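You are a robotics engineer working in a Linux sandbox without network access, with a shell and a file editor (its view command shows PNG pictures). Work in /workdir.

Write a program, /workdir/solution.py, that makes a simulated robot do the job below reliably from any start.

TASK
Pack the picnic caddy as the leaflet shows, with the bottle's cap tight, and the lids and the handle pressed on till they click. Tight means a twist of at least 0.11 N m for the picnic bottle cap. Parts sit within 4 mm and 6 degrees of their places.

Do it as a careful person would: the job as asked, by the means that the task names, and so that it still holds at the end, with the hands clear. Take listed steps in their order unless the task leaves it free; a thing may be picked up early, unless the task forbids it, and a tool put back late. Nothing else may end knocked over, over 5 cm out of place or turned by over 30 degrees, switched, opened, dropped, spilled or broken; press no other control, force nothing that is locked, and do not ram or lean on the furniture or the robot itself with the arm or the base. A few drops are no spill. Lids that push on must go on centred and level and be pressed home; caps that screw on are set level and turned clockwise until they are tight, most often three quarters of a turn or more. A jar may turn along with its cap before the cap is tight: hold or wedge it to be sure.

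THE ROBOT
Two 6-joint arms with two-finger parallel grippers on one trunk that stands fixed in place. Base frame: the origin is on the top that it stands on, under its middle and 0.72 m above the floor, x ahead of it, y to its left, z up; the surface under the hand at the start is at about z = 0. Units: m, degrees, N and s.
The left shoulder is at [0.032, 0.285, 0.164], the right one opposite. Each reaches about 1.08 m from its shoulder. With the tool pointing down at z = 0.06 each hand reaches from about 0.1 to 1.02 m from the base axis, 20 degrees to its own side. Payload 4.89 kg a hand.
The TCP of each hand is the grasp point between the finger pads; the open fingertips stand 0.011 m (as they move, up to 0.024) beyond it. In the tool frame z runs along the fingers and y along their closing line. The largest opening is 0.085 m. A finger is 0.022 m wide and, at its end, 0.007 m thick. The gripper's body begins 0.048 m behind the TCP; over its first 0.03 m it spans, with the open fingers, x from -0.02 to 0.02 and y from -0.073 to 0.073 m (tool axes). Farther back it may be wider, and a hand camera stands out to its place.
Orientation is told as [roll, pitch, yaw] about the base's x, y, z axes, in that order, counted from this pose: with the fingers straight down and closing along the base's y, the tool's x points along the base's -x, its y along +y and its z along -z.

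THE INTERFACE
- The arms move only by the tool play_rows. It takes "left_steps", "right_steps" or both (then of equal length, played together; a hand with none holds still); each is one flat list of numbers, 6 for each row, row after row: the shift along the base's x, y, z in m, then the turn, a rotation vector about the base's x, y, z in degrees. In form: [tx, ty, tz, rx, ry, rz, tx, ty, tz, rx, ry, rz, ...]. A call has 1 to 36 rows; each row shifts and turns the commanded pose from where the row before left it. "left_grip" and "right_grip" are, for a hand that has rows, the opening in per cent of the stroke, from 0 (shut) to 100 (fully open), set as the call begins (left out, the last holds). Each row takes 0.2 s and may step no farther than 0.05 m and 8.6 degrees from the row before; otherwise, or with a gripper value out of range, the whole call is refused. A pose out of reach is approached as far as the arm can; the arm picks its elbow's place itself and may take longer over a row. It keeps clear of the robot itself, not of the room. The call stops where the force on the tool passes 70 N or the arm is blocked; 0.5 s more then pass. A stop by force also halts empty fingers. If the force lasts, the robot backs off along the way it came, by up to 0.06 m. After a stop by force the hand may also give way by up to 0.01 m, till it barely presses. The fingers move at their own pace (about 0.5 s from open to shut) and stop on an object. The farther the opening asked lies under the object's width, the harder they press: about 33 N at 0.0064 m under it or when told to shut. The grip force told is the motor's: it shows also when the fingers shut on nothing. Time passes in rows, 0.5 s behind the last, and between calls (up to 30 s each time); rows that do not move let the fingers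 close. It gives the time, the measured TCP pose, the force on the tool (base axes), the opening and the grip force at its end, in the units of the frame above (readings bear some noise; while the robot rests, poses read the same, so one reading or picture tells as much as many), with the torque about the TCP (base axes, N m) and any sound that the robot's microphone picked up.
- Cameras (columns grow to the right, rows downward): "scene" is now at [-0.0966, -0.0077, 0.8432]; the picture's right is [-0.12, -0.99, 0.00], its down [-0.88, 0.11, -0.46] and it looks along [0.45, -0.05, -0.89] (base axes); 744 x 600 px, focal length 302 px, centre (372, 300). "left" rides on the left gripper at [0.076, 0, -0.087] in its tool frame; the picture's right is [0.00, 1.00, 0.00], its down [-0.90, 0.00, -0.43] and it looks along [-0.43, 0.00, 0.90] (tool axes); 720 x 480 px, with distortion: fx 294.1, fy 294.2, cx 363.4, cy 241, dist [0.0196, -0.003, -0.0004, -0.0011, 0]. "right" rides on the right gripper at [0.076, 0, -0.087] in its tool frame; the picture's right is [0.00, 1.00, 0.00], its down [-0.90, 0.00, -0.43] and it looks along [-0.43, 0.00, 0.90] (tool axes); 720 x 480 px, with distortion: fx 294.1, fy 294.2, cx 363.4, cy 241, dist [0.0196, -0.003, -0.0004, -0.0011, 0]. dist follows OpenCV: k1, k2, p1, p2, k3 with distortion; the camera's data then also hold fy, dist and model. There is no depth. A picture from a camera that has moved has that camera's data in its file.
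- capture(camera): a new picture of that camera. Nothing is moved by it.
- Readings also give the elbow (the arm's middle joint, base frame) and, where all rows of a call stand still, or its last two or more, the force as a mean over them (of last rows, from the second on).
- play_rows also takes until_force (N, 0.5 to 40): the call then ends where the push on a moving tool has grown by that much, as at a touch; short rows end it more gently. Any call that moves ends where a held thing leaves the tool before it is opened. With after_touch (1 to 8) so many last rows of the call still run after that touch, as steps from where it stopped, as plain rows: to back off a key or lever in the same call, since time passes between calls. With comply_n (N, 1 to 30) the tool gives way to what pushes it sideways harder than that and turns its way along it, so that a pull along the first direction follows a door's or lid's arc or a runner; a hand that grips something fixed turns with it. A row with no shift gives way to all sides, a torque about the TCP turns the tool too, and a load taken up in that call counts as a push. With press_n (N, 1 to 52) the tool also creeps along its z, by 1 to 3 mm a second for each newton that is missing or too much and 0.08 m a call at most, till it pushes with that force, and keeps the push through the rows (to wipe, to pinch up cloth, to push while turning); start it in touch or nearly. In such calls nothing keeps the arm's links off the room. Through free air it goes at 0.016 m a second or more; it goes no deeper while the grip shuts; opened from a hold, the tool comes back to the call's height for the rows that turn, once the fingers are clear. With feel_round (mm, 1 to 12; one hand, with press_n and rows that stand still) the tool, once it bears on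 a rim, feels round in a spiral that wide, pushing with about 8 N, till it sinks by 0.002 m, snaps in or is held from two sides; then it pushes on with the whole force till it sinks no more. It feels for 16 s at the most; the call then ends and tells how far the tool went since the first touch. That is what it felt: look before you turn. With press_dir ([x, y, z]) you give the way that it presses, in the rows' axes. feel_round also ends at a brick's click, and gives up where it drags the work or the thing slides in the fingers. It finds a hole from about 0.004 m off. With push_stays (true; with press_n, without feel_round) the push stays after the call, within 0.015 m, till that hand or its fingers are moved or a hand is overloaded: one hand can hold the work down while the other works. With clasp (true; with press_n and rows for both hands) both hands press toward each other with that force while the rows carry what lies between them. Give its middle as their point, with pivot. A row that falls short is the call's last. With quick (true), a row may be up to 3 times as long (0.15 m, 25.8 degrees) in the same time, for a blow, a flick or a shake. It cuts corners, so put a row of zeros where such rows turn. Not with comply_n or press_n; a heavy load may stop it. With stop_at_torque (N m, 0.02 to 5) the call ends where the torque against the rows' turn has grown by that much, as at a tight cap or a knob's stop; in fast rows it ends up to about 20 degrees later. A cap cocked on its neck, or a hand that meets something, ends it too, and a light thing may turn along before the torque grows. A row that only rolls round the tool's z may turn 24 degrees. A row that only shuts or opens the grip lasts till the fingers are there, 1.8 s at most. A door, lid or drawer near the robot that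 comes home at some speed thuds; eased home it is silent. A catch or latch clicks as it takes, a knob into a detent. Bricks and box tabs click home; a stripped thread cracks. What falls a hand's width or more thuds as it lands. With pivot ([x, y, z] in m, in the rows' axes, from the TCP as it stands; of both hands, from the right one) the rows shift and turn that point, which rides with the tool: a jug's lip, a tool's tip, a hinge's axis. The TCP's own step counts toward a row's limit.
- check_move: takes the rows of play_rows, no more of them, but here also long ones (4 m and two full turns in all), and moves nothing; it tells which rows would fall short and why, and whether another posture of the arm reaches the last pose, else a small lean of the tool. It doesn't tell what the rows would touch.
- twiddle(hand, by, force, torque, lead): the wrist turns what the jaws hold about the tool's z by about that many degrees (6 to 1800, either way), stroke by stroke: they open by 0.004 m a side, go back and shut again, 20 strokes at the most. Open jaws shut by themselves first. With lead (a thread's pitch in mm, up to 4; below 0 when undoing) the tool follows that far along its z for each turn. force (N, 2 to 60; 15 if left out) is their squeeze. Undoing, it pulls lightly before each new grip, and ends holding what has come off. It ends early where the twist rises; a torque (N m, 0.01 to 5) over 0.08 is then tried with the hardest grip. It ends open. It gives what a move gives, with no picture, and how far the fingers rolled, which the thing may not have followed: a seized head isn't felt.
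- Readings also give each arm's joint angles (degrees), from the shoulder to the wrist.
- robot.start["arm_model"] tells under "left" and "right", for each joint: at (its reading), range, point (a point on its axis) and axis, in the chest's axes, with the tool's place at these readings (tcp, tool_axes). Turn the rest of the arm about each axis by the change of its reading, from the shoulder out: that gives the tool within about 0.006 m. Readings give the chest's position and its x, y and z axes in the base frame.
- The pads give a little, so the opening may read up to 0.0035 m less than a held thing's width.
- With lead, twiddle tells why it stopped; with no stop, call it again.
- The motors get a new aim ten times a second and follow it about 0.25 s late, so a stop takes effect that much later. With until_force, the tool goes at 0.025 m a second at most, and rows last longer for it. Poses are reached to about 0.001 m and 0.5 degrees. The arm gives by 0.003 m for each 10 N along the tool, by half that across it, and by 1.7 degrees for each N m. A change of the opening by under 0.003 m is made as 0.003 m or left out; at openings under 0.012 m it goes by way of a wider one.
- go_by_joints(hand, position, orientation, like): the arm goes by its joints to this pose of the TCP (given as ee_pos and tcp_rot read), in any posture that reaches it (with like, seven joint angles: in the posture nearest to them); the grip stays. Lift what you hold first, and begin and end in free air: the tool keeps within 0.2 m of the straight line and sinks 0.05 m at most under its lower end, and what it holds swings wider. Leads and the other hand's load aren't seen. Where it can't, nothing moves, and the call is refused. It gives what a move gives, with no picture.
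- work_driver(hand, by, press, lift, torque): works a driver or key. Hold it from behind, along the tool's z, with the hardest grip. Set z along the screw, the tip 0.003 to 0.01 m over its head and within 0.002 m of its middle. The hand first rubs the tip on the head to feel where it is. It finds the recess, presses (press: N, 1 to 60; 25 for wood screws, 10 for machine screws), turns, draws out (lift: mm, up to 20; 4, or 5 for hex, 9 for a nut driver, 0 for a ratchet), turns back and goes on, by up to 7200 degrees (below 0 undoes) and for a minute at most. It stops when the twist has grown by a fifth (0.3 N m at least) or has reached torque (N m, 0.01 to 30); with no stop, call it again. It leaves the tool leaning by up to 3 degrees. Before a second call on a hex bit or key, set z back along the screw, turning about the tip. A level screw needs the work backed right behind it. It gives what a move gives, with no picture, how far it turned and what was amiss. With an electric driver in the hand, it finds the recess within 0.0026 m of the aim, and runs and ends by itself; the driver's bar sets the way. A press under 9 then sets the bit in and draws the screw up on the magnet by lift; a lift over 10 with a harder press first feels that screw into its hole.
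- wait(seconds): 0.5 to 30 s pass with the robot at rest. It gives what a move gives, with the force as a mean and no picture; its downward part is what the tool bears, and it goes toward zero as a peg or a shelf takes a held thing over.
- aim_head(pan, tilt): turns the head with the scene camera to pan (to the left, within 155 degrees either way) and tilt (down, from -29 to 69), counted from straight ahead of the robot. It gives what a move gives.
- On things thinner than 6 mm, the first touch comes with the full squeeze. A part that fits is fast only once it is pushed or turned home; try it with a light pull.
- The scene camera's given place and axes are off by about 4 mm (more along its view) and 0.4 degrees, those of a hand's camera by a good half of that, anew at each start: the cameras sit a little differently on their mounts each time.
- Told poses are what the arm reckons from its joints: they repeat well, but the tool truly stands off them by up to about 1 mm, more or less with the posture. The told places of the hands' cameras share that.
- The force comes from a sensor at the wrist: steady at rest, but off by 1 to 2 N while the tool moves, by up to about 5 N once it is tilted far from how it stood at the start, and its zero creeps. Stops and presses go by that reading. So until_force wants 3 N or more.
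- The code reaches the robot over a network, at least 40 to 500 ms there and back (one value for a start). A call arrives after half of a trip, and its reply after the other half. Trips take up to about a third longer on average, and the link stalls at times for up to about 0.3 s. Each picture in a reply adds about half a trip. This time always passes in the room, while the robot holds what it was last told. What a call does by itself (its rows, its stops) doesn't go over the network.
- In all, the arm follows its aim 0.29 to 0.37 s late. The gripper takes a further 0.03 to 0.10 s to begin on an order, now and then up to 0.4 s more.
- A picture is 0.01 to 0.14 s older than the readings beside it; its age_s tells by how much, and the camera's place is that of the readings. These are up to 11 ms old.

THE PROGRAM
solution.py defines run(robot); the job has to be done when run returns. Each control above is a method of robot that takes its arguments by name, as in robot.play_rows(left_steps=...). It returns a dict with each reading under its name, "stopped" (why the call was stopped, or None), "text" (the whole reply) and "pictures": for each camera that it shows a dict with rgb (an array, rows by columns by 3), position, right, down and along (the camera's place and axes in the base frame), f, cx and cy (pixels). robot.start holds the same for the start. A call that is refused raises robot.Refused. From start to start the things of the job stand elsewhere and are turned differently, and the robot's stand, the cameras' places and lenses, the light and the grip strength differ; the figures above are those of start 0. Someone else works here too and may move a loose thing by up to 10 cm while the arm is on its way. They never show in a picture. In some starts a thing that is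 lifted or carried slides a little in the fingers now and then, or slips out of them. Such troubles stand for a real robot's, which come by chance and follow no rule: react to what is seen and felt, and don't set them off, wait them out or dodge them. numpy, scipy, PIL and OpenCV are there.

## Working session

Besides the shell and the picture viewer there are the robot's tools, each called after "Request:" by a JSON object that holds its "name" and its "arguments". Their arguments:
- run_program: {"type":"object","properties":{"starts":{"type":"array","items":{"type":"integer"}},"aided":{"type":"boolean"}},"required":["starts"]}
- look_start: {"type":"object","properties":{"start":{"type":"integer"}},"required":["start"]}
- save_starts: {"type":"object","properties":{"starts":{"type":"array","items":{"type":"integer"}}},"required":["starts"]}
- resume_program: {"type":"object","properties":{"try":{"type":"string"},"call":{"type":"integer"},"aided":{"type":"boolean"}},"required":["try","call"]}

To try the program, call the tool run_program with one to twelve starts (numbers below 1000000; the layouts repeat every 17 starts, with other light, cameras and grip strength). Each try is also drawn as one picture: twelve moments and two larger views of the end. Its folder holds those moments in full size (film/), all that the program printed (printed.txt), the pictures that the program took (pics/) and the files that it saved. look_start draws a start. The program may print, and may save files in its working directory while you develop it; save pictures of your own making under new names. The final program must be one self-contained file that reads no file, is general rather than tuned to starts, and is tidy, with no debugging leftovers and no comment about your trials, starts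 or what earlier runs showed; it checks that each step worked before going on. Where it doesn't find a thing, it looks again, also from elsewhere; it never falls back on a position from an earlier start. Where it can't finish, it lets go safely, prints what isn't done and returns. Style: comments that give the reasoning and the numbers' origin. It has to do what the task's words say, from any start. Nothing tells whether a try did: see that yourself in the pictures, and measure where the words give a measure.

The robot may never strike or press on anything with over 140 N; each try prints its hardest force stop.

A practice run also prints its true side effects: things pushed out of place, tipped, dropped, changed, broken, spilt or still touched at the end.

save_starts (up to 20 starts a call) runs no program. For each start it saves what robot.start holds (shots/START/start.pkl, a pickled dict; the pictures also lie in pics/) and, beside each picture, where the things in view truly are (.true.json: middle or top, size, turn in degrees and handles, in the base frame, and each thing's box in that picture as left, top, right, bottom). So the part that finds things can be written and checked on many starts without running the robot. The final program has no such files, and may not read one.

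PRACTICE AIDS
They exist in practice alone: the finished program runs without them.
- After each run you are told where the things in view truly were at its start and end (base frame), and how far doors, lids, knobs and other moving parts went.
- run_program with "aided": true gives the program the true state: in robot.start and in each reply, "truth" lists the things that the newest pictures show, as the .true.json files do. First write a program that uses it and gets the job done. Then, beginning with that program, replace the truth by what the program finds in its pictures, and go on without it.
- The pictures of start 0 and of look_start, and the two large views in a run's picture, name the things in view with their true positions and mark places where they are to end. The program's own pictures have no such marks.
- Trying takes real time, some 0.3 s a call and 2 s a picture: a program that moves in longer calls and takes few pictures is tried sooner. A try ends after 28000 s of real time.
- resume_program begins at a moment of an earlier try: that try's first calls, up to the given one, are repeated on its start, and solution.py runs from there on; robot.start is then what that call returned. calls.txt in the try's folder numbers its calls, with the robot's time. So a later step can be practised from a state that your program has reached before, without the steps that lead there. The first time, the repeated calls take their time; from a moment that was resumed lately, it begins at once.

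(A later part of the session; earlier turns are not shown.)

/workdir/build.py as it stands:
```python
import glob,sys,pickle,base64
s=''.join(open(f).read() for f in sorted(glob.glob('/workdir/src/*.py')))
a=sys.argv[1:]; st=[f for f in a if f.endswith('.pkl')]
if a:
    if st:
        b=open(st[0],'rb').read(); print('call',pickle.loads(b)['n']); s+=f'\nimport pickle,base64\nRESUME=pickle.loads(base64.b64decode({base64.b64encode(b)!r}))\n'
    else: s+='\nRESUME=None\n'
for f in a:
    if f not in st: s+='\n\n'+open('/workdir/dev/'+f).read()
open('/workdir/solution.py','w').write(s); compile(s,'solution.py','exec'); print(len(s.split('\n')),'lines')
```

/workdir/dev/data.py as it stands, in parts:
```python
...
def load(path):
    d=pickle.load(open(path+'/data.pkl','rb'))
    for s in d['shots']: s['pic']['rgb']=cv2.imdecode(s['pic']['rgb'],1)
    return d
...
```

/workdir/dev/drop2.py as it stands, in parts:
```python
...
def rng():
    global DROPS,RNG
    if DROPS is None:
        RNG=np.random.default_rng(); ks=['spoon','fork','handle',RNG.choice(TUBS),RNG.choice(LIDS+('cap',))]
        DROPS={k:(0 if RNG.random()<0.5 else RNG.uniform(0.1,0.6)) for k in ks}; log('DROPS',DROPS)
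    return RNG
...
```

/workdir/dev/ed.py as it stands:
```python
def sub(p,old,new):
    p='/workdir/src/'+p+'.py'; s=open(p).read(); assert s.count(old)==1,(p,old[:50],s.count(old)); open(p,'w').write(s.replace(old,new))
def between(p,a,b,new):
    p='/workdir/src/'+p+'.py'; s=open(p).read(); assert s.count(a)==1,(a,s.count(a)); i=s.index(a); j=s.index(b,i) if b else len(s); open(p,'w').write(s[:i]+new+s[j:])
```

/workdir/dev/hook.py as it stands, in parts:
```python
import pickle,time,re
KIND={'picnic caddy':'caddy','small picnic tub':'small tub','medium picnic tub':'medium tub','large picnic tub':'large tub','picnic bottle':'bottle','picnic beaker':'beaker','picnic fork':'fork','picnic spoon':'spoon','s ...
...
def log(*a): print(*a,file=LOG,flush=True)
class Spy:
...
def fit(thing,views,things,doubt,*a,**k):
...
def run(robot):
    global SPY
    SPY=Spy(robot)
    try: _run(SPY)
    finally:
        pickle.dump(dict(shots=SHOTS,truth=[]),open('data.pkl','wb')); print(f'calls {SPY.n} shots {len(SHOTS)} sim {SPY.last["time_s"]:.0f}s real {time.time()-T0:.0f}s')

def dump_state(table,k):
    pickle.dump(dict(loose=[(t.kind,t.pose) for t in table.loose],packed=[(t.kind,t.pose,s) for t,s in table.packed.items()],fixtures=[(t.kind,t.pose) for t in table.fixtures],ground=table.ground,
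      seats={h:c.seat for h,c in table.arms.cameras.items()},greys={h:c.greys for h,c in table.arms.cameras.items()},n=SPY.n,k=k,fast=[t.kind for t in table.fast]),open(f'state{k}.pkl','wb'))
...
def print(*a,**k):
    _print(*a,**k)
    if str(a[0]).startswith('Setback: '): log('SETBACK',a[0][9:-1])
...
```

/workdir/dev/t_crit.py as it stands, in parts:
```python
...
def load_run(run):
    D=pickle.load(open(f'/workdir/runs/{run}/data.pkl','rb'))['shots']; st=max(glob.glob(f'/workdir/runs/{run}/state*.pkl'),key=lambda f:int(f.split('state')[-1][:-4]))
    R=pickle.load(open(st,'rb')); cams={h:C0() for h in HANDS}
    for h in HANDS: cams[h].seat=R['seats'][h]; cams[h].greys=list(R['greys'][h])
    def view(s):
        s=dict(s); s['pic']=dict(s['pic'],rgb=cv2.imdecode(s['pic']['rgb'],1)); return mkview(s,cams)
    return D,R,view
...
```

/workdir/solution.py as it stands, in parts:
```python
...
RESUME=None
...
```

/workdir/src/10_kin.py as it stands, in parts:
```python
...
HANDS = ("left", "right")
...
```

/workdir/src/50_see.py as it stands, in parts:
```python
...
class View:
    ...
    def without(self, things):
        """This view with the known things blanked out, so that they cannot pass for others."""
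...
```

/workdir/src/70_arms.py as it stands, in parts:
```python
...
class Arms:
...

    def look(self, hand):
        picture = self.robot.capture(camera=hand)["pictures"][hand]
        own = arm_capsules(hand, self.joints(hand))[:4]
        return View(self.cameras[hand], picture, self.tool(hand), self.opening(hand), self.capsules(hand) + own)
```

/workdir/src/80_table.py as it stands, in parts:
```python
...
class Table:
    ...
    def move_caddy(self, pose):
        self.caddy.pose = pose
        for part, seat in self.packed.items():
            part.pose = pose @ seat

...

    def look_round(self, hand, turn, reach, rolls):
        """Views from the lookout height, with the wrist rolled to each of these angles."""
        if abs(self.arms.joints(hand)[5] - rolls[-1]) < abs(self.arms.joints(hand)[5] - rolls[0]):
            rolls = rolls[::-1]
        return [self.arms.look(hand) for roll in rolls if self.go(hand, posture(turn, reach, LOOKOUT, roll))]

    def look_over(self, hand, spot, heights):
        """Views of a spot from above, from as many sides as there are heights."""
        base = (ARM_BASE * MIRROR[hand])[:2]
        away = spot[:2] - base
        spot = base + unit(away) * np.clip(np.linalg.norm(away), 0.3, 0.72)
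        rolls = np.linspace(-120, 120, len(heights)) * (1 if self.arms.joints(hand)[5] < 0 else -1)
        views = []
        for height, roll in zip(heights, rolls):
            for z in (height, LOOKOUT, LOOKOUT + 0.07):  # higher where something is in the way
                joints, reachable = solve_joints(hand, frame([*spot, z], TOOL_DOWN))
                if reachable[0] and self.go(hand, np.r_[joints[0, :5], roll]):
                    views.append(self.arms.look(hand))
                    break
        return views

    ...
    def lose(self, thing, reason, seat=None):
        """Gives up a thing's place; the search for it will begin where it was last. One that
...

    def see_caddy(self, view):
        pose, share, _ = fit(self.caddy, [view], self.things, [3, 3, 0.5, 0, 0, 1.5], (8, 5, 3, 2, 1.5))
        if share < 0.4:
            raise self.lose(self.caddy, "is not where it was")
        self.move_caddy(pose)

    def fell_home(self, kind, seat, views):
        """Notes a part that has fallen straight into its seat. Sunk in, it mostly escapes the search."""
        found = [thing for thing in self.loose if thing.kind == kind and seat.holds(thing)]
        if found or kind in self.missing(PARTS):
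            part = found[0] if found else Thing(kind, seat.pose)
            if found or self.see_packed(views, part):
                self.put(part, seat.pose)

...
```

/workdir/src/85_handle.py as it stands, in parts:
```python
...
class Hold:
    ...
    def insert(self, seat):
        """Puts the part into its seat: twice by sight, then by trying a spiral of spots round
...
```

```bash
cd /workdir && ./sm 031 && cat > dev/t_end.py <<'E'
# cap twist at the stop, from the logs of dev runs
import sys,glob,re
for d in sorted(glob.glob('/workdir/runs/'+sys.argv[1]+'*')):
    L=[l for l in open(d+'/log.txt') if 'stop_at_torque' in l and 'STOP' in l]
    print(d[-12:],[re.sub(r' +',' ',l[l.index('T=['):])[:150] for l in L])
E
python dev/t_end.py 031
```

```text
-- runs/031_start100
bottle <r0> z2;cap <r0> z0;tighten the cap <r0> 138 209 210 159!;beaker <r0> z0;beaker <r0> z0;spoon <r0> z0;fork <r0> z0;small tub <l0> z32 z3;medium tub <l0> z0;large tub <l0> z0;small lid <r0> z1 (snap@25);medium lid <r0> z1 (snap@25);large lid <r15> z1 (snap@25);handle <r10> z2 (snap@15)
-- runs/031_start101
bottle <r0> z0;cap <r0> z0;tighten the cap <r0> 144 210 210 151!;beaker <l0> z0;beaker <r0> z0;spoon <l0> z0;fork <l10> z0;small tub <r0> z0;medium tub <r0> z0;large tub <r0> z0;small lid <r0> z1 (snap@25);medium lid <r0> z10 z1 (snap@25);large lid <r0> z1 (snap@25);handle <r20> z29 z4 (snap)
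-- runs/031_start87
bottle <r0> z0;cap <l15> z0;tighten the cap <r0> 185 209 209 111!;beaker <l0> !!the beaker is not where it was;beaker <l0> z1;beaker <r0> z0;spoon <r0> z0;fork <r0> z0;small tub <r0> LEFT !!the small tub has slipped out of the fingers;small tub <r0> <l0> z1;medium tub <l0> z1;large tub <l0> z0;small lid <l0> z2 (snap@25);medium lid <r0> z2 (snap@25);large lid <r0> z1 (snap@15);handle <r10> z3 (snap@25)
-- runs/031_start90
bottle <r0> z0;cap <l0> z0;tighten the cap <r0> 191 210 209 123!;beaker <r0> z0;beaker <r0> z0;spoon <r0> z30 z0;fork <r0> z1;small tub <r0> z1;medium tub <r0> z0;large tub <r0> z1;small lid <r0> z7 z1 (snap@15);medium lid <r0> z2 (snap@25);large lid <r0> z1 (snap@15);handle <r10> z3 (snap@25)
-- runs/031_start96
bottle <l0> z0;cap <l0> z0;tighten the cap <r0> 161 209 209 137!;beaker <l0> !!the beaker is not where it was;beaker <r0> z0;beaker <l0> z0;spoon <l0> z0;fork <l0> z0;small tub <r0> z0;medium tub <l0> z0;large tub <r0> z0;small lid <l0> z1 (snap@35);medium lid <l0> z2 (snap@25);large lid <r0> z1 (snap@15);handle <r10> z2 (snap@15)
-- runs/031_start99
bottle <r0> z0;cap <r15> z1;tighten the cap <r0> 210 210 209 81!;beaker <l0> z0;beaker <r0> z0;spoon <r0> z0;fork <r0> z0;small tub <r0> z0;medium tub <r0> z0;large tub <r0> z0;small lid <r0> z1 (snap@25);medium lid <r0> z1 (snap@25);large lid <r0> z1 (snap@25);handle <r10> z2 (snap@15)
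031_start100 ['T=[ 0.02 -0.04 -0.01] w=40.6/39 STOP stopped in row 28 (right hand): the torque grew by the amoun \n']
031_start101 ['T=[-0.06 -0.09 -0.01] w=40.8/30 STOP stopped in row 26 (right hand): the torque grew by the amoun \n']
/031_start87 ['T=[ 0.14 0.02 -0.01] w=40.8/38 STOP stopped in row 20 (right hand): the torque grew by the amoun \n']
/031_start90 ['T=[0.08 0.05 0.01] w=40.8/34 STOP stopped in row 22 (right hand): the torque grew by the amoun \n']
/031_start96 ['T=[-0.12 -0.09 -0.01] w=40.8/37 STOP stopped in row 24 (right hand): the torque grew by the amoun \n']
/031_start99 ['T=[0.02 0.07 0.02] w=40.8/39 STOP stopped in row 15 (right hand): the torque grew by the amoun \n']
```

View /workdir/runs/031_start87/film.png

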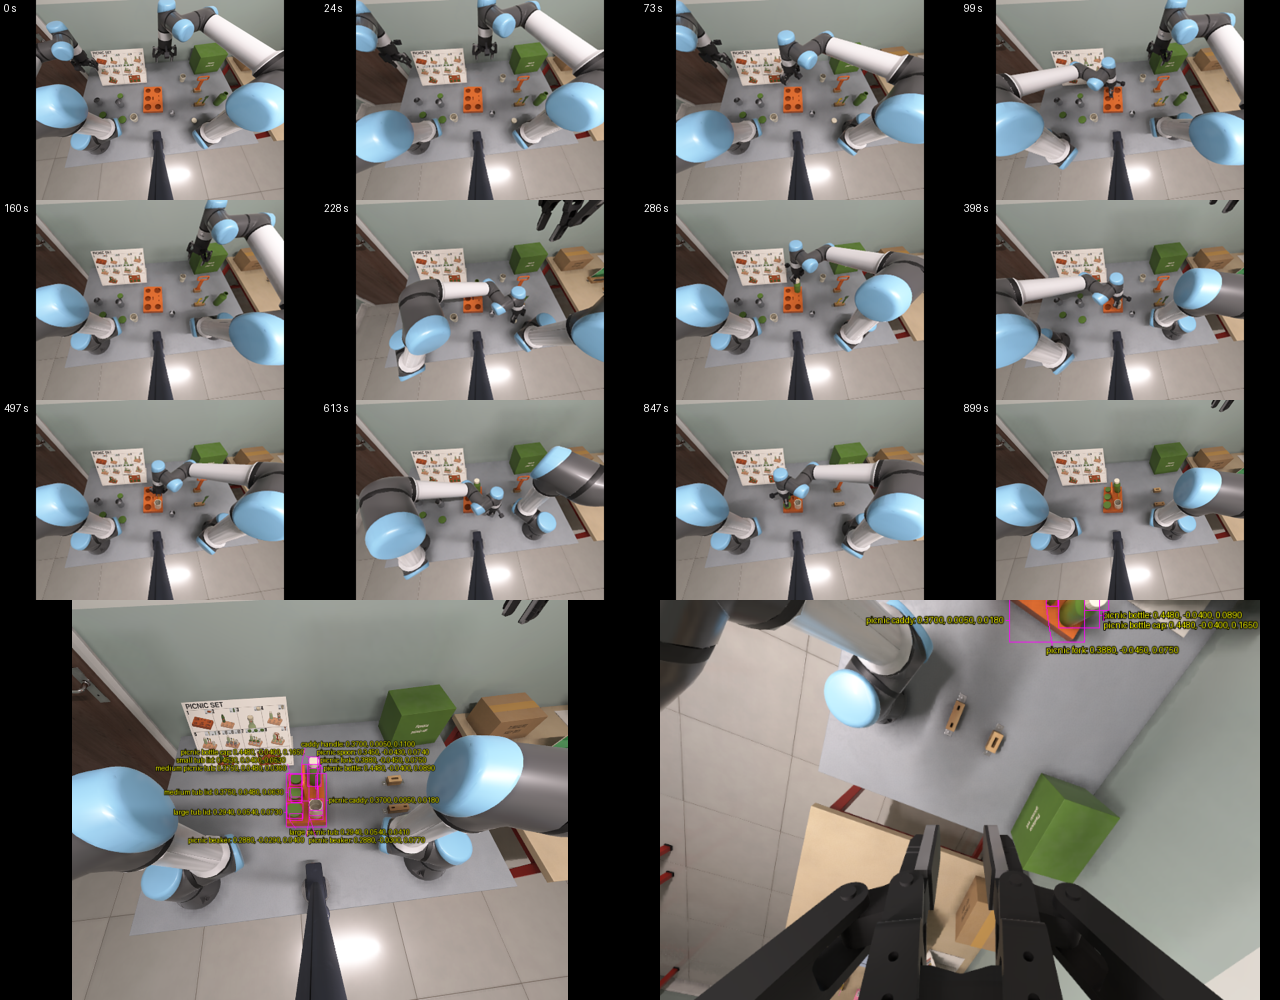

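```bash
cd /workdir && grep -l "crack" runs/*/log.txt | head; sed -i "s/ks=\['spoon','fork','handle',RNG.choice(TUBS),RNG.choice(LIDS+('cap',))\]/ks=['bottle','cap','beaker',RNG.choice(['spoon','fork']),'handle',RNG.choice(LIDS)]/; s/(0 if RNG.random()<0.5 else RNG.uniform(0.1,0.6))/(0 if RNG.random()<0.25 else RNG.uniform(0.05,0.45))/" dev/drop2.py && grep -n "ks=\|DROPS={" dev/drop2.py && python build.py hook.py drop2.py
```

```text
7:        RNG=np.random.default_rng(); ks=['bottle','cap','beaker',RNG.choice(['spoon','fork']),'handle',RNG.choice(LIDS)]
8:        DROPS={k:(0 if RNG.random()<0.25 else RNG.uniform(0.05,0.45)) for k in ks}; log('DROPS',DROPS)
2140 lines
```

Request:
{"name": "run_program", "arguments": {"starts": [1,4,8,12], "aided": true}}

```text
start 1: the program ran to its end; ended at 981 s after 495 calls; force stops 0; side effects: none; picture: runs/032_start1/film.png
truly, at the start (base frame, m): picnic caddy middle [0.409, -0.218, 0.018], turned -178.0 degrees; small picnic tub middle [0.12, -0.075, 0.025], turned 101.0 degrees; medium picnic tub middle [0.349, 0.121, 0.03], turned -72.0 degrees; large picnic tub middle [0.421, 0.303, 0.035], turned 23.0 degrees; picnic bottle middle [0.581, -0.327, 0.083], turned -168.0 degrees; picnic beaker middle [0.175, -0.519, 0.034], turned 170.0 degrees; picnic beaker middle [0.52, -0.04, 0.034], turned -69.0 degrees; picnic fork middle [0.283, -0.556, 0.074], turned -90.0 degrees; picnic spoon middle [0.278, -0.504, 0.073], turned -90.0 degrees; small tub lid middle [0.47, 0.098, 0.007], turned -95.0 degrees; medium tub lid middle [0.328, -0.052, 0.007], turned -73.0 degrees; large tub lid middle [0.253, 0.118, 0.007], turned 6.0 degrees; picnic bottle cap middle [0.182, -0.323, 0.011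], turned -147.0 degrees; caddy handle middle [0.42, -0.55, 0.108], turned -90.0 degrees; leaflet middle [0.681, 0.017, 0.133], turned -91.0 degrees; picnic gift box middle [0.71, -0.7, 0.105], turned -86.0 degrees
truly, at the end (base frame, m): picnic caddy middle [0.409, -0.218, 0.018], turned -178.0 degrees; small picnic tub middle [0.12, -0.075, 0.025], turned 101.0 degrees; medium picnic tub middle [0.349, 0.121, 0.03], turned -72.0 degrees; large picnic tub middle [0.421, 0.303, 0.035], turned 23.0 degrees; picnic bottle middle [0.492, -0.255, 0.089], turned -170.0 degrees; picnic beaker middle [0.332, -0.26, 0.04], turned -67.0 degrees; picnic beaker middle [0.333, -0.26, 0.077], turned 133.0 degrees; picnic fork middle [0.283, -0.556, 0.074], turned -90.0 degrees; picnic spoon middle [0.278, -0.504, 0.073], turned -90.0 degrees; small tub lid middle [0.47, 0.098, 0.007], turned -95.0 degrees; medium tub lid middle [0.328, -0.052, 0.007], turned -73.0 degrees; large tub lid middle [0.253, 0.118, 0.007], turned 6.0 degrees; picnic bottle cap middle [0.492, -0.255, 0.165], turned -118.0 degrees; caddy handle middle [0.42, -0.55, 0.108], turned -90.0 degrees; leaflet middle [0.681, 0.017, 0.133], turned -91.0 degrees
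Setback: the bottle has slipped out of the fingers.
Setback: the cap is not where it was.
Setback: the cap has slipped out of the fingers.
Setback: the beaker has slipped out of the fingers.
Setback: the caddy is not where it was.
Setback: the caddy is not where it was.
Setback: the caddy is not where it was.
Setback: the caddy is not where it was.
Setback: the caddy is not where it was.
Setback: the caddy is not where it was.
Setback: the caddy is not where it was.
Setback: there is no way to carry the beaker to its place.
Setback: there is no way to carry the beaker to its place.
Setback: there is no way to carry the beaker to its place.
Not done: pack the beaker, pack the spoon, pack the fork, pack the small tub, pack the medium tub, pack the large tub, pack the small lid, press the small lid home, pack the medium lid, press the medium lid home, pack the large lid, press the large lid home, pack the handle, press the handle home.
calls 495 shots 142 sim 981s real 1123s

start 4: the program ran to its end; ended at 1435 s after 699 calls; force stops 0; side effects: none; picture: runs/032_start4/film.png
truly, at the start (base frame, m): picnic caddy middle [0.395, 0.264, 0.018], turned -6.0 degrees; small picnic tub middle [0.17, 0.254, 0.025], turned 141.0 degrees; large picnic tub middle [0.303, 0.601, 0.035], turned -152.0 degrees; picnic bottle middle [0.568, 0.073, 0.083], turned -24.0 degrees; picnic beaker middle [0.143, 0.08, 0.034], turned 9.0 degrees; picnic beaker middle [0.44, 0.058, 0.034], turned 38.0 degrees; picnic fork middle [0.282, -0.156, 0.074], turned -90.0 degrees; picnic spoon middle [0.278, -0.104, 0.073], turned -90.0 degrees; small tub lid middle [0.307, 0.402, 0.007], turned 172.0 degrees; medium tub lid middle [0.201, 0.383, 0.007],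 turned 106.0 degrees; large tub lid middle [0.111, 0.554, 0.007], turned -154.0 degrees; picnic bottle cap middle [0.14, -0.112, 0.011], turned -34.0 degrees; caddy handle middle [0.42, -0.15, 0.108], turned -90.0 degrees; leaflet middle [0.664, 0.384, 0.133], turned -86.0 degrees
truly, at the end (base frame, m): picnic caddy middle [0.395, 0.264, 0.018], turned -6.0 degrees; small picnic tub middle [0.313, 0.229, 0.031], turned 126.0 degrees; medium picnic tub middle [0.391, 0.222, 0.036], turned 159.0 degrees; large picnic tub middle [0.472, 0.214, 0.041], turned 152.0 degrees; picnic bottle middle [0.321, 0.311, 0.089], turned 28.0 degrees; picnic beaker middle [0.479, 0.297, 0.077], turned 130.0 degrees; picnic beaker middle [0.478, 0.297, 0.04], turned 53.0 degrees; picnic fork middle [0.378, 0.317, 0.075], turned -5.0 degrees; picnic spoon middle [0.422, 0.313, 0.074], turned -6.0 degrees; small tub lid middle [0.313, 0.229, 0.053], turned -16.0 degrees; medium tub lid middle [0.391, 0.222, 0.063], turned 50.0 degrees; large tub lid middle [0.472, 0.214, 0.073], turned 70.0 degrees; picnic bottle cap middle [0.321, 0.311, 0.165], turned 87.0 degrees; caddy handle middle [0.395, 0.264, 0.11], turned -6.0 degrees
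Setback: the bottle has slipped out of the fingers.
Setback: the cap has slipped out of the fingers.
Setback: the beaker has slipped out of the fingers.
Setback: the spoon has slipped out of the fingers.
Setback: the small lid has slipped out of the fingers.
Setback: the handle has slipped out of the fingers.
The caddy is packed.
calls 699 shots 156 sim 1435s real 1431s

start 8: the program ran to its end; ended at 1520 s after 662 calls; force stops 0; side effects: none; picture: runs/032_start8/film.png
truly, at the start (base frame, m): picnic caddy middle [0.278, -0.11, 0.018], turned -179.0 degrees; small picnic tub middle [0.332, 0.043, 0.025], turned 12.0 degrees; medium picnic tub middle [0.296, 0.282, 0.03], turned 171.0 degrees; large picnic tub middle [0.441, 0.048, 0.035], turned -162.0 degrees; picnic bottle middle [0.539, -0.272, 0.083], turned -11.0 degrees; picnic beaker middle [0.348, 0.193, 0.034], turned -135.0 degrees; small tub lid middle [0.41, 0.299, 0.007], turned -84.0 degrees; medium tub lid middle [0.485, 0.203, 0.007], turned -103.0 degrees; large tub lid middle [0.42, 0.384, 0.007], turned 77.0 degrees; picnic bottle cap middle [0.545, -0.474, 0.011], turned 150.0 degrees; caddy handle middle [0.42, -0.4, 0.108], turned -90.0 degrees; leaflet middle [0.667, 0.264, 0.133], turned -92.0 degrees; tumbler shipping case middle [0.7, -1.04, 0.068], turned -87.0 degrees; picnic gift box middle [0.71, -0.55, 0.105], turned -86.0 degrees
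truly, at the end (base frame, m): picnic caddy middle [0.278, -0.109, 0.018], turned -180.0 degrees; medium picnic tub middle [0.278, -0.067, 0.036], turned 82.0 degrees; large picnic tub middle [0.198, -0.066, 0.041], turned -151.0 degrees; picnic bottle middle [0.357, -0.148, 0.089], turned -16.0 degrees; picnic beaker middle [0.198, -0.149, 0.04], turned -133.0 degrees; picnic beaker middle [0.197, -0.149, 0.077], turned 29.0 degrees; picnic fork middle [0.3, -0.159, 0.075], turned -179.0 degrees; picnic spoon middle [0.256, -0.159, 0.074], turned -180.0 degrees; small tub lid middle [0.358, -0.066, 0.053], turned 136.0 degrees; medium tub lid middle [0.278, -0.067, 0.063], turned -133.0 degrees; large tub lid middle [0.198, -0.066, 0.073], turned 53.0 degrees; picnic bottle cap middle [0.357, -0.148, 0.165], turned -155.0 degrees; caddy handle middle [0.278, -0.109, 0.11], turned -180.0 degrees
Setback: the bottle has slipped out of the fingers.
Setback: the cap has slipped out of the fingers.
Setback: the beaker has slipped out of the fingers.
Setback: the spoon has slipped out of the fingers.
Setback: the medium tub is not where it was.
Setback: the large lid has slipped out of the fingers.
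Setback: the handle has slipped out of the fingers.
The caddy is packed.
calls 662 shots 142 sim 1519s real 1403s

start 12: the program ran to its end; ended at 1013 s after 526 calls; force stops 0; side effects: none; picture: runs/032_start12/film.png
truly, at the start (base frame, m): picnic caddy middle [0.437, -0.225, 0.018], turned 89.0 degrees; small picnic tub middle [0.213, -0.305, 0.025], turned -93.0 degrees; medium picnic tub middle [0.433, 0.135, 0.03], turned 124.0 degrees; large picnic tub middle [0.387, 0.039, 0.035], turned -140.0 degrees; picnic bottle middle [0.144, -0.516, 0.083], turned -141.0 degrees; picnic beaker middle [0.295, -0.424, 0.034], turned -48.0 degrees; picnic beaker middle [0.251, -0.15, 0.034], turned -32.0 degrees; picnic fork middle [0.282, -0.556, 0.074], turned -90.0 degrees; picnic spoon middle [0.278, -0.504, 0.073], turned -90.0 degrees; small tub lid middle [0.41, 0.256, 0.007], turned 59.0 degrees; medium tub lid middle [0.136, 0.06, 0.007], turned 31.0 degrees; large tub lid middle [0.219, 0.226, 0.007], turned 114.0 degrees; picnic bottle cap middle [0.603, -0.34, 0.011], turned 49.0 degrees; caddy handle middle [0.42, -0.55, 0.108], turned -90.0 degrees; leaflet middle [0.671, 0.072, 0.133], turned -81.0 degrees
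truly, at the end (base frame, m): picnic caddy middle [0.437, -0.225, 0.018], turned 89.0 degrees; small picnic tub middle [0.213, -0.305, 0.025], turned -93.0 degrees; medium picnic tub middle [0.433, 0.135, 0.03], turned 124.0 degrees; large picnic tub middle [0.387, 0.039, 0.035], turned -140.0 degrees; picnic bottle middle [0.398, -0.303, 0.089], turned -78.0 degrees; picnic beaker middle [0.398, -0.143, 0.04], turned -11.0 degrees; picnic beaker middle [0.397, -0.143, 0.077], turned -133.0 degrees; picnic fork middle [0.282, -0.556, 0.074], turned -90.0 degrees; small tub lid middle [0.41, 0.256, 0.007], turned 59.0 degrees; medium tub lid middle [0.136, 0.06, 0.007], turned 31.0 degrees; large tub lid middle [0.219, 0.226, 0.007], turned 114.0 degrees; picnic bottle cap middle [0.398, -0.303, 0.165], turned 24.0 degrees; leaflet middle [0.671, 0.072, 0.133], turned -81.0 degrees
Setback: the bottle has slipped out of the fingers.
Setback: the cap has slipped out of the fingers.
Setback: the beaker has slipped out of the fingers.
Setback: the caddy is not where it was.
Setback: the caddy is not where it was.
Setback: the caddy is not where it was.
Setback: the caddy is not where it was.
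Setback: the caddy is not where it was.
Setback: the caddy is not where it was.
Setback: the caddy is not where it was.
Setback: there is no way to carry the beaker to its place.
Setback: there is no way to carry the beaker to its place.
Setback: there is no way to carry the beaker to its place.
Not done: pack the beaker, pack the spoon, pack the fork, pack the small tub, pack the medium tub, pack the large tub, pack the small lid, press the small lid home, pack the medium lid, press the medium lid home, pack the large lid, press the large lid home, pack the handle, press the handle home.
calls 526 shots 149 sim 1013s real 1118s
```

```bash
cd /workdir && ./sm 032 | sed 's/!!the caddy is not where it was/!!C/g'; grep -n -m1 "SETBACK the caddy" -B42 -A22 runs/032_start12/log.txt | grep -v " off " | cut -c1-210 | sed 's/  */ /g'
```

```text
-- runs/032_start1
bottle <r0> DROP !!the bottle has slipped out of the fingers;bottle <r0> z0;cap <l0> !!the cap is not where it was;cap <l0> DROP !!the cap has slipped out of the fingers;cap <l0> <r30> z0;tighten the cap <r0> 209 209 209 84!;beaker <r0> DROP (thud) !!the beaker has slipped out of the fingers;beaker <r32> z1;beaker <r60> !!C;beaker !!C;beaker !!C;beaker !!C;beaker !!C;beaker !!C;beaker !!C =>83 !!there is no way to carry the beaker to its place =>83 !!there is no way to carry the beaker to its place =>83 !!there is no way to carry the beaker to its place
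-- runs/032_start12
bottle <r40> DROP (thud) !!the bottle has slipped out of the fingers;bottle <r20> z0;cap <r0> DROP (thud) !!the cap has slipped out of the fingers;cap <r0> <r0> z0;tighten the cap <r0> 41 209 210 209 44!;beaker <r0> DROP (thud) !!the beaker has slipped out of the fingers;beaker <l0> z0;beaker <r60> !!C;beaker !!C;beaker !!C;beaker !!C;beaker !!C;beaker !!C;beaker !!C =>83 !!there is no way to carry the beaker to its place =>83 !!there is no way to carry the beaker to its place =>83 !!there is no way to carry the beaker to its place
-- runs/032_start4
bottle <l0> DROP !!the bottle has slipped out of the fingers;bottle <l0> z0;cap <l0> DROP (thud) !!the cap has slipped out of the fingers;cap <l90> =>89 z0 <r45> =>0 z1 <l0> <l0> z0;tighten the cap <l0> 210 209 210 86!;beaker <l0> DROP (thud) !!the beaker has slipped out of the fingers;beaker <l0> z0;beaker <l60> z2;spoon <l0> DROP (thud) !!the spoon has slipped out of the fingers;spoon <l-90> =>89 z0 <l60> z0;fork <l0> z0;small tub <l20> z0;medium tub <l0> z0;large tub <l0> z0;small lid <l15> DROP (thud) !!the small lid has slipped out of the fingers;small lid <r0> <l15> z11 z1 (snap@15);medium lid <r15> z1 (snap@25);large lid <l30> z2 (snap@25);handle <l10> DROP !!the handle has slipped out of the fingers;handle <l-90> =>92 z1 <r60> z40 z3 (snap@15)
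-- runs/032_start8
bottle <r0> DROP !!the bottle has slipped out of the fingers;bottle <r0> z0;cap <r0> DROP (thud) !!the cap has slipped out of the fingers;cap <r0> <r0> z0;tighten the cap <r0> 209 209 209 86!;beaker <l0> DROP (thud) !!the beaker has slipped out of the fingers;beaker <r45> z31 z1;beaker <l60> z2;spoon <r0> DROP (thud, thud) !!the spoon has slipped out of the fingers;spoon <l-90> =>89 z0 <r60> =>0 z0 <r0> z1;fork <r0> z0;small tub <r0> z0;medium tub <r0> !!the medium tub is not where it was;medium tub <r0> z0;large tub <r0> z1;small lid <l0> z1 (snap@25);medium lid <l0> z1 (snap@15);large lid <l0> DROP (thud) !!the large lid has slipped out of the fingers;large lid <l0> <r0> z2 (snap@25);handle <r10> DROP (thud) !!the handle has slipped out of the fingers;handle <r90> =>92 z-3 <r60> z29 z30 z30 z30 z30 z4 (snap)
306-#269 t=524 play_ l n=9 {'until_force': 6, 'left_grip': 89.412} p=[ 294.2 -424.4 67. ] F=[ 0. -0.4 0.9] T=[0.06 0.02 0.02] w=76.3/0 
307-#270 t=526 play_ l n=2 {'left_grip': 54.118} p=[ 294.2 -424.4 67.4] F=[-0.1 -0.2 0.3] T=[ 0.04 -0.01 0.01] w=53.9/37 
308-#271 t=528 play_ l n=8 p=[ 294. -424.5 122.3] F=[-0.4 -0.5 -0.6] T=[ 0.08 -0.04 0. ] w=53.9/37 
309-#273 t=535 play_ l n=29 p=[ 397.7 -144.5 157.7] F=[-0.7 0. -0.3] T=[ 0.02 -0.1 0.02] w=53.9/37 
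310-#274 capture left shot67
311- fit beaker d=[-0.22 0.03 -0.16] r=[0. 0.01 0. ] share=0.85 n=76 err=[-0.3 -1.1 -0. ]
312- fit beaker d=[-1.72 0.08 1.19] r=[0. 2.65 0. ] share=0.61 n=77 err=[-0.6 -2.5 -1.4]
313- fit caddy d=[ 0.05 0.03 -0.1 ] r=[ 0. 0. -0.04] share=0.80 n=132 err=[ 0.2 0.2 -0.1]
314-#275 t=538 play_ l n=8 {'until_force': 8} p=[ 397.9 -144.7 119.4] F=[-0.4 -0.5 0.1] T=[ 0.1 -0.05 0.03] w=53.9/37 
315-#276 capture left shot68
316- fit caddy d=[-0.08 -0.05 0.29] r=[0. 0. 0.] share=0.81 n=132 err=[0.3 0.1 0.2]
317-#277 t=540 play_ l n=5 {'until_force': 4} p=[ 397.9 -144.9 110.9] F=[-0.4 -0.2 0.4] T=[ 0.03 -0.02 0.02] w=53.9/37 
318-#278 t=541 play_ l n=3 {'until_force': 4} p=[ 398. -144.6 108.8] F=[-0.4 -0.2 0.2] T=[ 0.03 -0.04 0.04] w=53.9/37 
319-#279 t=542 play_ l n=3 {'until_force': 4} p=[ 398. -144.7 105.2] F=[-0.6 -0.4 0.1] T=[ 0.05 -0.07 0.03] w=53.9/37 
320-#280 t=547 play_ l n=22 {'until_force': 4} p=[ 398.1 -145.2 73.5] F=[-0.9 -0.6 1.3] T=[ 0.06 -0.13 0.01] w=53.9/37 STOP stopped in row 19 (left hand): the force on the tool changed 
321- short [ 0.11 -0.4 0.02]
322-#281 t=548 play_ l n=2 {'left_grip': 77.647} p=[ 398.1 -145.3 73.4] F=[-0.7 -0.7 0.8] T=[ 0.09 -0.1 0.02] w=65.7/0 
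323-#282 t=550 play_ l n=6 p=[ 397.7 -144.7 128.5] F=[-0.4 -0.4 -0.3] T=[ 0.05 -0.06 0.01] w=65.7/0 
324-#283 capture left shot69
325- fit caddy d=[ 0.36 0.11 -0.08] r=[ 0. 0. -0.01] share=0.83 n=161 err=[0.2 0.5 0.2]
326- fit beaker d=[-0.01 0.44 -0.12] r=[-0.05 0.04 -0. ] share=0.85 n=97 err=[-0.6 -0.4 -0.5]
327-== pack the beaker
328- plan right lean 60 cost 3.54
329-#284 t=557 play_ l n=27 p=[293.6 362.4 700.3] F=[-0.1 -0.3 0.2] T=[0.06 0. 0. ] w=65.7/0 
330-#285 t=559 play_ r n=2 {'right_grip': 100.0} p=[ 293.9 -361.8 699.8] F=[-0.4 -0.8 -0.1] T=[ 0.12 -0.06 -0.01] w=85.3/0 
331-#287 t=567 play_ r n=36 p=[ 251.4 -248.3 100.4] F=[ 0.5 -1.2 0.9] T=[ 0.11 0.04 -0.05] w=85.3/0 
332-#288 t=568 play_ r n=2 p=[ 250.9 -247.1 96.4] F=[ 0.5 -1.2 0.7] T=[ 0.12 0.04 -0.02] w=85.3/0 
333-#289 capture right shot70
334- fit beaker d=[ 0.04 -0.18 0. ] r=[-0. -0. -0.11] share=0.80 n=58 err=[-0.2 -0.7 0.4]
335- fit beaker d=[ 0.04 -0.18 0. ] r=[ 0. 0. -0.12] share=0.80 n=58 err=[-0.2 -0.7 0.4]
336-#290 t=569 play_ r n=3 p=[ 250.6 -248. 81.8] F=[ 0.3 -0.7 1.1] T=[ 0.04 0.02 -0.02] w=85.3/0 
337-#291 capture right shot71
338- fit beaker d=[ 0.13 0.26 -0. ] r=[ 0. 0. -0.04] share=0.76 n=58 err=[-0. -0.5 0.4]
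339- fit beaker d=[0.13 0.26 0. ] r=[ 0. -0. -0.05] share=0.76 n=58 err=[-0. -0.5 0.4]
340-#292 t=572 play_ r n=10 {'until_force': 6, 'right_grip': 89.412} p=[ 251.7 -246.7 41.6] F=[ 0.1 -0.8 0.3] T=[ 0.08 0.02 -0.03] w=76.3/0 
341-#293 t=574 play_ r n=2 {'right_grip': 54.118} p=[ 251.7 -246.7 41.5] F=[-0.2 -1. 0.2] T=[ 0.11 0. -0.04] w=53.6/37 
342-#294 t=576 play_ r n=8 p=[ 251.7 -246.9 96.8] F=[-0.2 -1. -0.3] T=[ 0.12 0. -0.11] w=53.6/37 
343-#296 t=585 play_ r n=36 p=[ 381. -173.4 220.4] F=[ 0.9 -0.8 -0.5] T=[0.06 0.14 0. ] w=53.6/37 
344-#297 t=587 play_ r n=9 p=[ 406.4 -151.1 194.1] F=[ 0.7 -0.7 -0.7] T=[0.06 0.16 0.02] w=53.6/37 
345-#298 capture right shot72
346- fit beaker d=[-0.15 0.5 0.85] r=[ 0.06 -0.29 -0.11] share=0.78 n=43 err=[-0.7 0.6 1.3]
347- fit beaker d=[-0.2 0.5 0.94] r=[ 0.06 -0.24 -0.11] share=0.78 n=43 err=[-0.8 0.7 1.3]
348:SETBACK the caddy is not where it was
349-#300 t=593 play_ r n=24 p=[ 437.5 -225.2 249.7] F=[-0.9 -0.8 0. ] T=[ 0.12 -0.12 0.01] w=53.6/37 
350-#301 capture right shot73
351-#303 t=599 play_ r n=24 p=[ 437.2 -225.1 300.2] F=[-0.8 -0.8 -0.8] T=[ 0.11 -0.13 -0.01] w=53.6/37 
352-#304 capture right shot74
353-#306 t=605 play_ r n=24 p=[ 437.4 -224.2 249.8] F=[ 0.1 -0.6 -0.3] T=[ 0.07 -0.01 0.02] w=53.6/37 
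354-#307 capture right shot75
355- search ['caddy'] 3 1s []
356- search ['caddy'] 3 1s []
357-#309 t=611 play_ r n=10 p=[ 646.9 -180.5 370.3] F=[-0.7 -0.9 -1. ] T=[ 0.11 -0.1 -0.02] w=53.6/37 
358-#310 capture right shot76
359-#312 t=616 play_ r n=18 p=[ 647.1 -180.6 369.4] F=[ 0. -0.6 -0.1] T=[ 0.07 -0.01 0. ] w=53.6/37 
360-#313 capture right shot77
361-#315 t=620 play_ r n=18 p=[ 647. -180.6 371.1] F=[-0.1 -1.8 -0.9] T=[ 0.25 -0.01 0. ] w=53.6/37 
362-#316 capture right shot78
363-#318 t=625 play_ r n=18 p=[ 648.5 -180.8 369.3] F=[-0.6 -0.5 -1.2] T=[ 0.07 -0.09 -0.02] w=53.6/37 
364-#319 capture right shot79
365- search ['caddy'] 7 4s []
366-#321 t=632 play_ r n=10 p=[ 419.2 -285.5 370.2] F=[ 0.4 -0.8 -0.4] T=[ 0.14 0.06 -0.01] w=53.6/37 
367-#322 capture right shot80
368-#324 t=636 play_ r n=18 p=[ 419.2 -286.3 370.5] F=[-0.9 -1. -0.2] T=[ 0.15 -0.13 -0.02] w=53.6/37 
369-#325 capture right shot81
370-#327 t=641 play_ r n=18 p=[ 420.1 -286.4 369.1] F=[-0.9 -1.7 0. ] T=[ 0.23 -0.15 0. ] w=53.6/37 
```

```bash
cd /workdir/dev && export OMP_NUM_THREADS=1 OPENBLAS_NUM_THREADS=1 && cat pics.py; grep -n -m1 "SETBACK the caddy" -B6 ../runs/032_start1/log.txt | cut -c1-160; python pics.py 032_start12 72 73 74 75
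```

```text
# python pics.py RUN i j k .. : whole shots
from vis import *
D=pickle.load(open(f'/workdir/runs/{sys.argv[1]}/data.pkl','rb'))['shots']
sheet([cv2.resize(cv2.imdecode(D[int(i)]['pic']['rgb'],1),None,fx=0.8,fy=0.8,interpolation=cv2.INTER_AREA) for i in sys.argv[2:]],2,'/tmp/a.png')
326-#264 t=544 play_ r n=2 {'right_grip': 54.118} p=[527.4   4.7  41.9] F=[-0.2  0.4  1.6] T=[ 0.06  0.   -0.05] w=53.4/43   
327-#265 t=546 play_ r n=8  p=[527.2   4.8  97.3] F=[0.  0.5 0.7] T=[ 0.05  0.   -0.08] w=53.4/43   
328-#267 t=553 play_ r n=30  p=[ 334.7 -251.   194.4] F=[-0.1  1.2  2.1] T=[ 0.27 -0.07 -0.05] w=53.4/43   
329-#268 capture right shot65
330-     fit beaker d=[-1.3   0.05  0.96] r=[ 0.02 -0.44 -0.04] share=0.81 n=41 err=[-0.1 -1.1  0.4]
331-     fit beaker d=[-1.35  0.07  1.04] r=[ 0.03 -0.44 -0.06] share=0.82 n=41 err=[-0.1 -1.2  0.4]
332:SETBACK the caddy is not where it was
```

View /tmp/a.png

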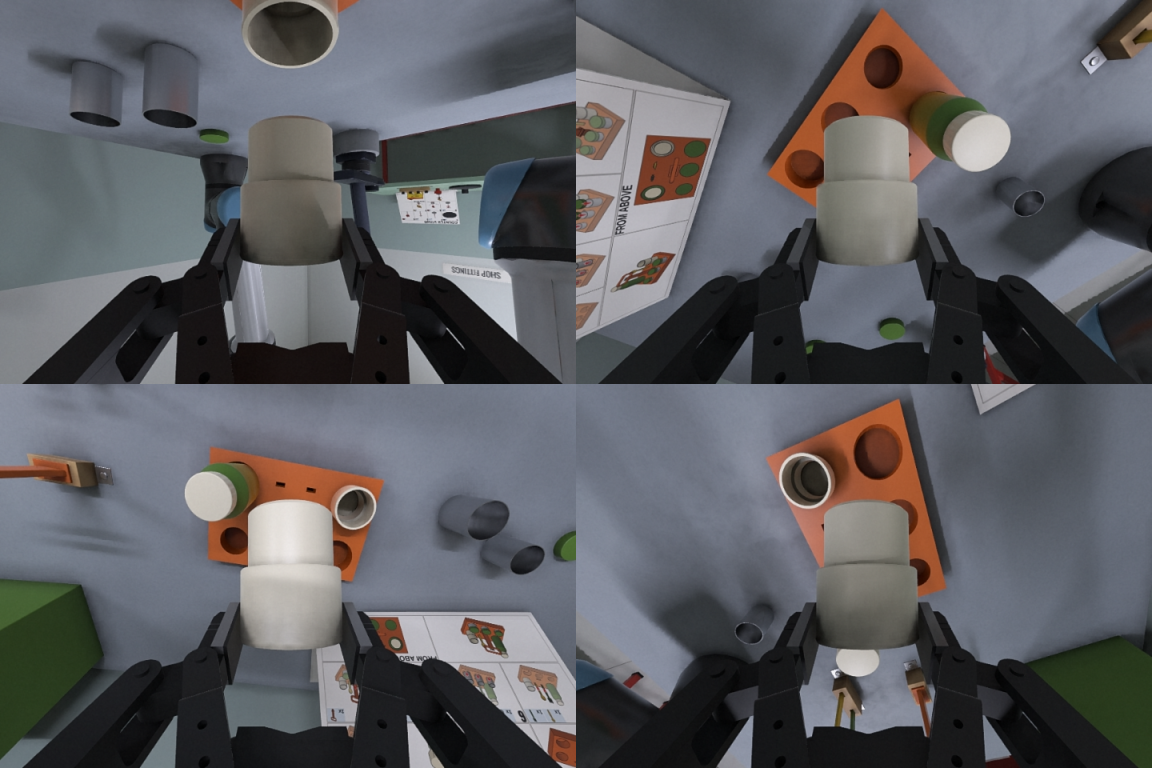

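```bash
cd /workdir && export OMP_NUM_THREADS=1 OPENBLAS_NUM_THREADS=1 && cat > /tmp/e.py <<'E'
import sys,re; sys.path.insert(0,'/workdir/dev')
from ed import *
between('80_table','    def see_caddy(self, view):','    def fell_home','''    def see_caddy(self, view):
        """Corrects the caddy's pose from a close view, if that shows enough of it: the camera of a
        hand that leans far may look past it. Half a well's rim has 16 points."""
        pose, share, count = fit(self.caddy, [view], self.things, [3, 3, 0.5, 0, 0, 1.5], (8, 5, 3, 2, 1.5))
        if share < 0.4 and count > 30:
            raise self.lose(self.caddy, "is not where it was")
        if share >= 0.4 and count > 12:
            self.move_caddy(pose)

''')
sub('80_table','''    def look_round(self, hand, turn, reach, rolls):''','''    def look(self, hand):
        """A view to search in; a part in a hand is blanked out, since it will move on."""
        return self.arms.look(hand).without([self.hold.part] if self.hold else [])

    def look_round(self, hand, turn, reach, rolls):''')
sub('80_table','[self.arms.look(hand) for roll in rolls','[self.look(hand) for roll in rolls')
sub('80_table','views.append(self.arms.look(hand))','views.append(self.look(hand))')
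E
python /tmp/e.py; ls runs/032_start12/state*; python build.py hook.py runs/032_start12/state14.pkl; grep -n "== pack the beaker" -A2 runs/032_start12/log.txt | cut -c1-60 | head -12; sed -i 's/^def dump_state(table,k):/def dump_state(table,k):\n    if os.path.exists(f"state{k}.pkl"): k=f"{k}_{SPY.n}"/; s/^import pickle,time,re/import pickle,time,re,os/' dev/hook.py; sed -i "s/key=lambda f:int(f.split('state')\[-1\]\[:-4\])/key=lambda f:(int('0'+f.split('state')[-1][:-4].split('_')[0]),-len(f))/" dev/t_crit.py
```

```text
runs/032_start12/state14.pkl
runs/032_start12/state15.pkl
runs/032_start12/state16.pkl
runs/032_start12/state17.pkl
runs/032_start12/state18.pkl
call 520
2116 lines
264:== pack the beaker
265-   plan right lean 0 cost 0.87
266-#238 t=470 play_ r n=2 {'right_grip': 100.0} p=[ 397.7 -
--
294:== pack the beaker
295-   plan left lean 0 cost 1.64
296-#262 t=511 play_ r n=17  p=[ 293.9 -362.1  699.8] F=[ 0.
--
327:== pack the beaker
328-   plan right lean 60 cost 3.54
329-#284 t=557 play_ l n=27  p=[293.6 362.4 700.3] F=[-0.1 -
--
```

```bash
cd /workdir && python - <<'E'
import pickle
R=pickle.load(open('runs/032_start12/state14.pkl','rb')); D=pickle.load(open('runs/032_start12/data.pkl','rb'))['shots']
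R['loose']=[(k,D[70]['fits'][0]['before'] if k=='beaker' else p) for k,p in R['loose']]; R['n']=283; print([k for k,p in R['loose']],[k for k,*_ in R['packed']])
pickle.dump(R,open('/tmp/st.pkl','wb'))
E
cat > dev/short.py <<'E'
# dev only: end after so many more steps
_steps_left=steps_left
def steps_left(table):
    s=_steps_left(table); return s if len(s)>RESUME['k']-1 else []
E
python build.py hook.py short.py /tmp/st.pkl
```

```text
['gift box', 'leaflet', 'handle', 'spoon', 'fork', 'medium lid', 'large lid', 'small lid', 'small tub', 'medium tub', 'large tub', 'beaker', 'caddy'] ['bottle', 'cap', 'beaker']
call 283
2123 lines
```

Request:
{"name": "resume_program", "arguments": {"try": "032_start12", "call": 283, "aided": true}}

```text
start 12: the program crashed; ended at 550 s after 0 calls; force stops 0; side effects: none; picture: runs/033_start12/film.png
truly, at the start (base frame, m): picnic caddy middle [0.437, -0.225, 0.018], turned 89.0 degrees; small picnic tub middle [0.213, -0.305, 0.025], turned -93.0 degrees; medium picnic tub middle [0.433, 0.135, 0.03], turned 124.0 degrees; large picnic tub middle [0.387, 0.039, 0.035], turned -140.0 degrees; picnic bottle middle [0.144, -0.516, 0.083], turned -141.0 degrees; picnic beaker middle [0.295, -0.424, 0.034], turned -48.0 degrees; picnic beaker middle [0.251, -0.15, 0.034], turned -32.0 degrees; picnic fork middle [0.282, -0.556, 0.074], turned -90.0 degrees; picnic spoon middle [0.278, -0.504, 0.073], turned -90.0 degrees; small tub lid middle [0.41, 0.256, 0.007], turned 59.0 degrees; medium tub lid middle [0.136, 0.06, 0.007], turned 31.0 degrees; large tub lid middle [0.219, 0.226, 0.007], turned 114.0 degrees; picnic bottle cap middle [0.603, -0.34, 0.011], turned 49.0 degrees; caddy handle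 middle [0.42, -0.55, 0.108], turned -90.0 degrees; leaflet middle [0.671, 0.072, 0.133], turned -81.0 degrees
truly, at the end (base frame, m): picnic caddy middle [0.437, -0.225, 0.018], turned 89.0 degrees; small picnic tub middle [0.213, -0.305, 0.025], turned -93.0 degrees; medium picnic tub middle [0.433, 0.135, 0.03], turned 124.0 degrees; large picnic tub middle [0.387, 0.039, 0.035], turned -140.0 degrees; picnic bottle middle [0.398, -0.303, 0.089], turned -78.0 degrees; picnic beaker middle [0.399, -0.144, 0.04], turned -9.0 degrees; picnic beaker middle [0.249, -0.216, 0.027], turned -7.0 degrees; picnic fork middle [0.282, -0.556, 0.074], turned -90.0 degrees; picnic spoon middle [0.278, -0.504, 0.073], turned -90.0 degrees; small tub lid middle [0.41, 0.256, 0.007], turned 59.0 degrees; medium tub lid middle [0.136, 0.06, 0.007], turned 31.0 degrees; large tub lid middle [0.219, 0.226, 0.007], turned 114.0 degrees; picnic bottle cap middle [0.398, -0.303, 0.165], turned 24.0 degrees; caddy handle middle [0.42, -0.55, 0.108], turned -90.0 degrees; leaflet middle [0.671, 0.072, 0.133], turned -81.0 degrees
calls 283 shots 0 sim 550s real 325s
Traceback (most recent call last):
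  File "solution.py", line 2067, in run
    try: _run(SPY)
         ~~~~^^^^^
  File "solution.py", line 2016, in run
    table = Table(Arms(robot))
                  ~~~~^^^^^^^
  File "solution.py", line 1188, in __init__
    self.cameras = {hand: Camera(robot.start["pictures"][hand], self.tool(hand)) for hand in HANDS}
                                 ~~~~~~~~~~~~~~~~~~~~~~~^^^^^^
KeyError: 'right'
```

```bash
cd /workdir && python - <<'E'
p='/workdir/dev/hook.py'; s=open(p).read()
s=s.replace("    SPY=Spy(robot)\n","    SPY=Spy(robot)\n    if RESUME:\n        SPY.start=SPY.last=dict(robot.wait(seconds=0.5),pictures={h:robot.capture(camera=h)['pictures'][h] for h in HANDS}); SPY.n+=3\n"); open(p,'w').write(s)
E
python build.py hook.py short.py /tmp/st.pkl
```

```text
call 283
2125 lines
```

Request:
{"name": "resume_program", "arguments": {"try": "032_start12", "call": 283, "aided": true}}

```text
start 12: the program ran to its end; ended at 608 s after 30 calls; force stops 0; side effects: none; picture: runs/034_start12/film.png
truly, at the start (base frame, m): picnic caddy middle [0.437, -0.225, 0.018], turned 89.0 degrees; small picnic tub middle [0.213, -0.305, 0.025], turned -93.0 degrees; medium picnic tub middle [0.433, 0.135, 0.03], turned 124.0 degrees; large picnic tub middle [0.387, 0.039, 0.035], turned -140.0 degrees; picnic bottle middle [0.144, -0.516, 0.083], turned -141.0 degrees; picnic beaker middle [0.295, -0.424, 0.034], turned -48.0 degrees; picnic beaker middle [0.251, -0.15, 0.034], turned -32.0 degrees; picnic fork middle [0.282, -0.556, 0.074], turned -90.0 degrees; picnic spoon middle [0.278, -0.504, 0.073], turned -90.0 degrees; small tub lid middle [0.41, 0.256, 0.007], turned 59.0 degrees; medium tub lid middle [0.136, 0.06, 0.007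], turned 31.0 degrees; large tub lid middle [0.219, 0.226, 0.007], turned 114.0 degrees; picnic bottle cap middle [0.603, -0.34, 0.011], turned 49.0 degrees; caddy handle middle [0.42, -0.55, 0.108], turned -90.0 degrees; leaflet middle [0.671, 0.072, 0.133], turned -81.0 degrees
truly, at the end (base frame, m): picnic caddy middle [0.437, -0.225, 0.018], turned 89.0 degrees; small picnic tub middle [0.213, -0.305, 0.025], turned -93.0 degrees; medium picnic tub middle [0.433, 0.135, 0.03], turned 124.0 degrees; large picnic tub middle [0.387, 0.039, 0.035], turned -140.0 degrees; picnic bottle middle [0.398, -0.303, 0.089], turned -78.0 degrees; picnic beaker middle [0.399, -0.144, 0.04], turned -9.0 degrees; picnic beaker middle [0.399, -0.144, 0.077], turned -139.0 degrees; picnic fork middle [0.282, -0.556, 0.074], turned -90.0 degrees; picnic spoon middle [0.278, -0.504, 0.073], turned -90.0 degrees; small tub lid middle [0.41, 0.256, 0.007], turned 59.0 degrees; medium tub lid middle [0.136, 0.06, 0.007], turned 31.0 degrees; large tub lid middle [0.219, 0.226, 0.007], turned 114.0 degrees; picnic bottle cap middle [0.398, -0.303, 0.165], turned 24.0 degrees; caddy handle middle [0.42, -0.55, 0.108], turned -90.0 degrees
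The caddy is packed.
calls 313 shots 5 sim 608s real 41s
```

```bash
cd /workdir && sed -i "s/ks=\['bottle','cap','beaker',RNG.choice(\['spoon','fork'\]),'handle',RNG.choice(LIDS)\]/ks=[str(k) for k in RNG.choice(PARTS,7,replace=False)]/; s/RNG.uniform(0.05,0.45)/RNG.uniform(0.05,0.6)/" dev/drop2.py && grep -n "ks=" dev/drop2.py && python build.py hook.py drop2.py
```

```text
7:        RNG=np.random.default_rng(); ks=[str(k) for k in RNG.choice(PARTS,7,replace=False)]
2150 lines
```

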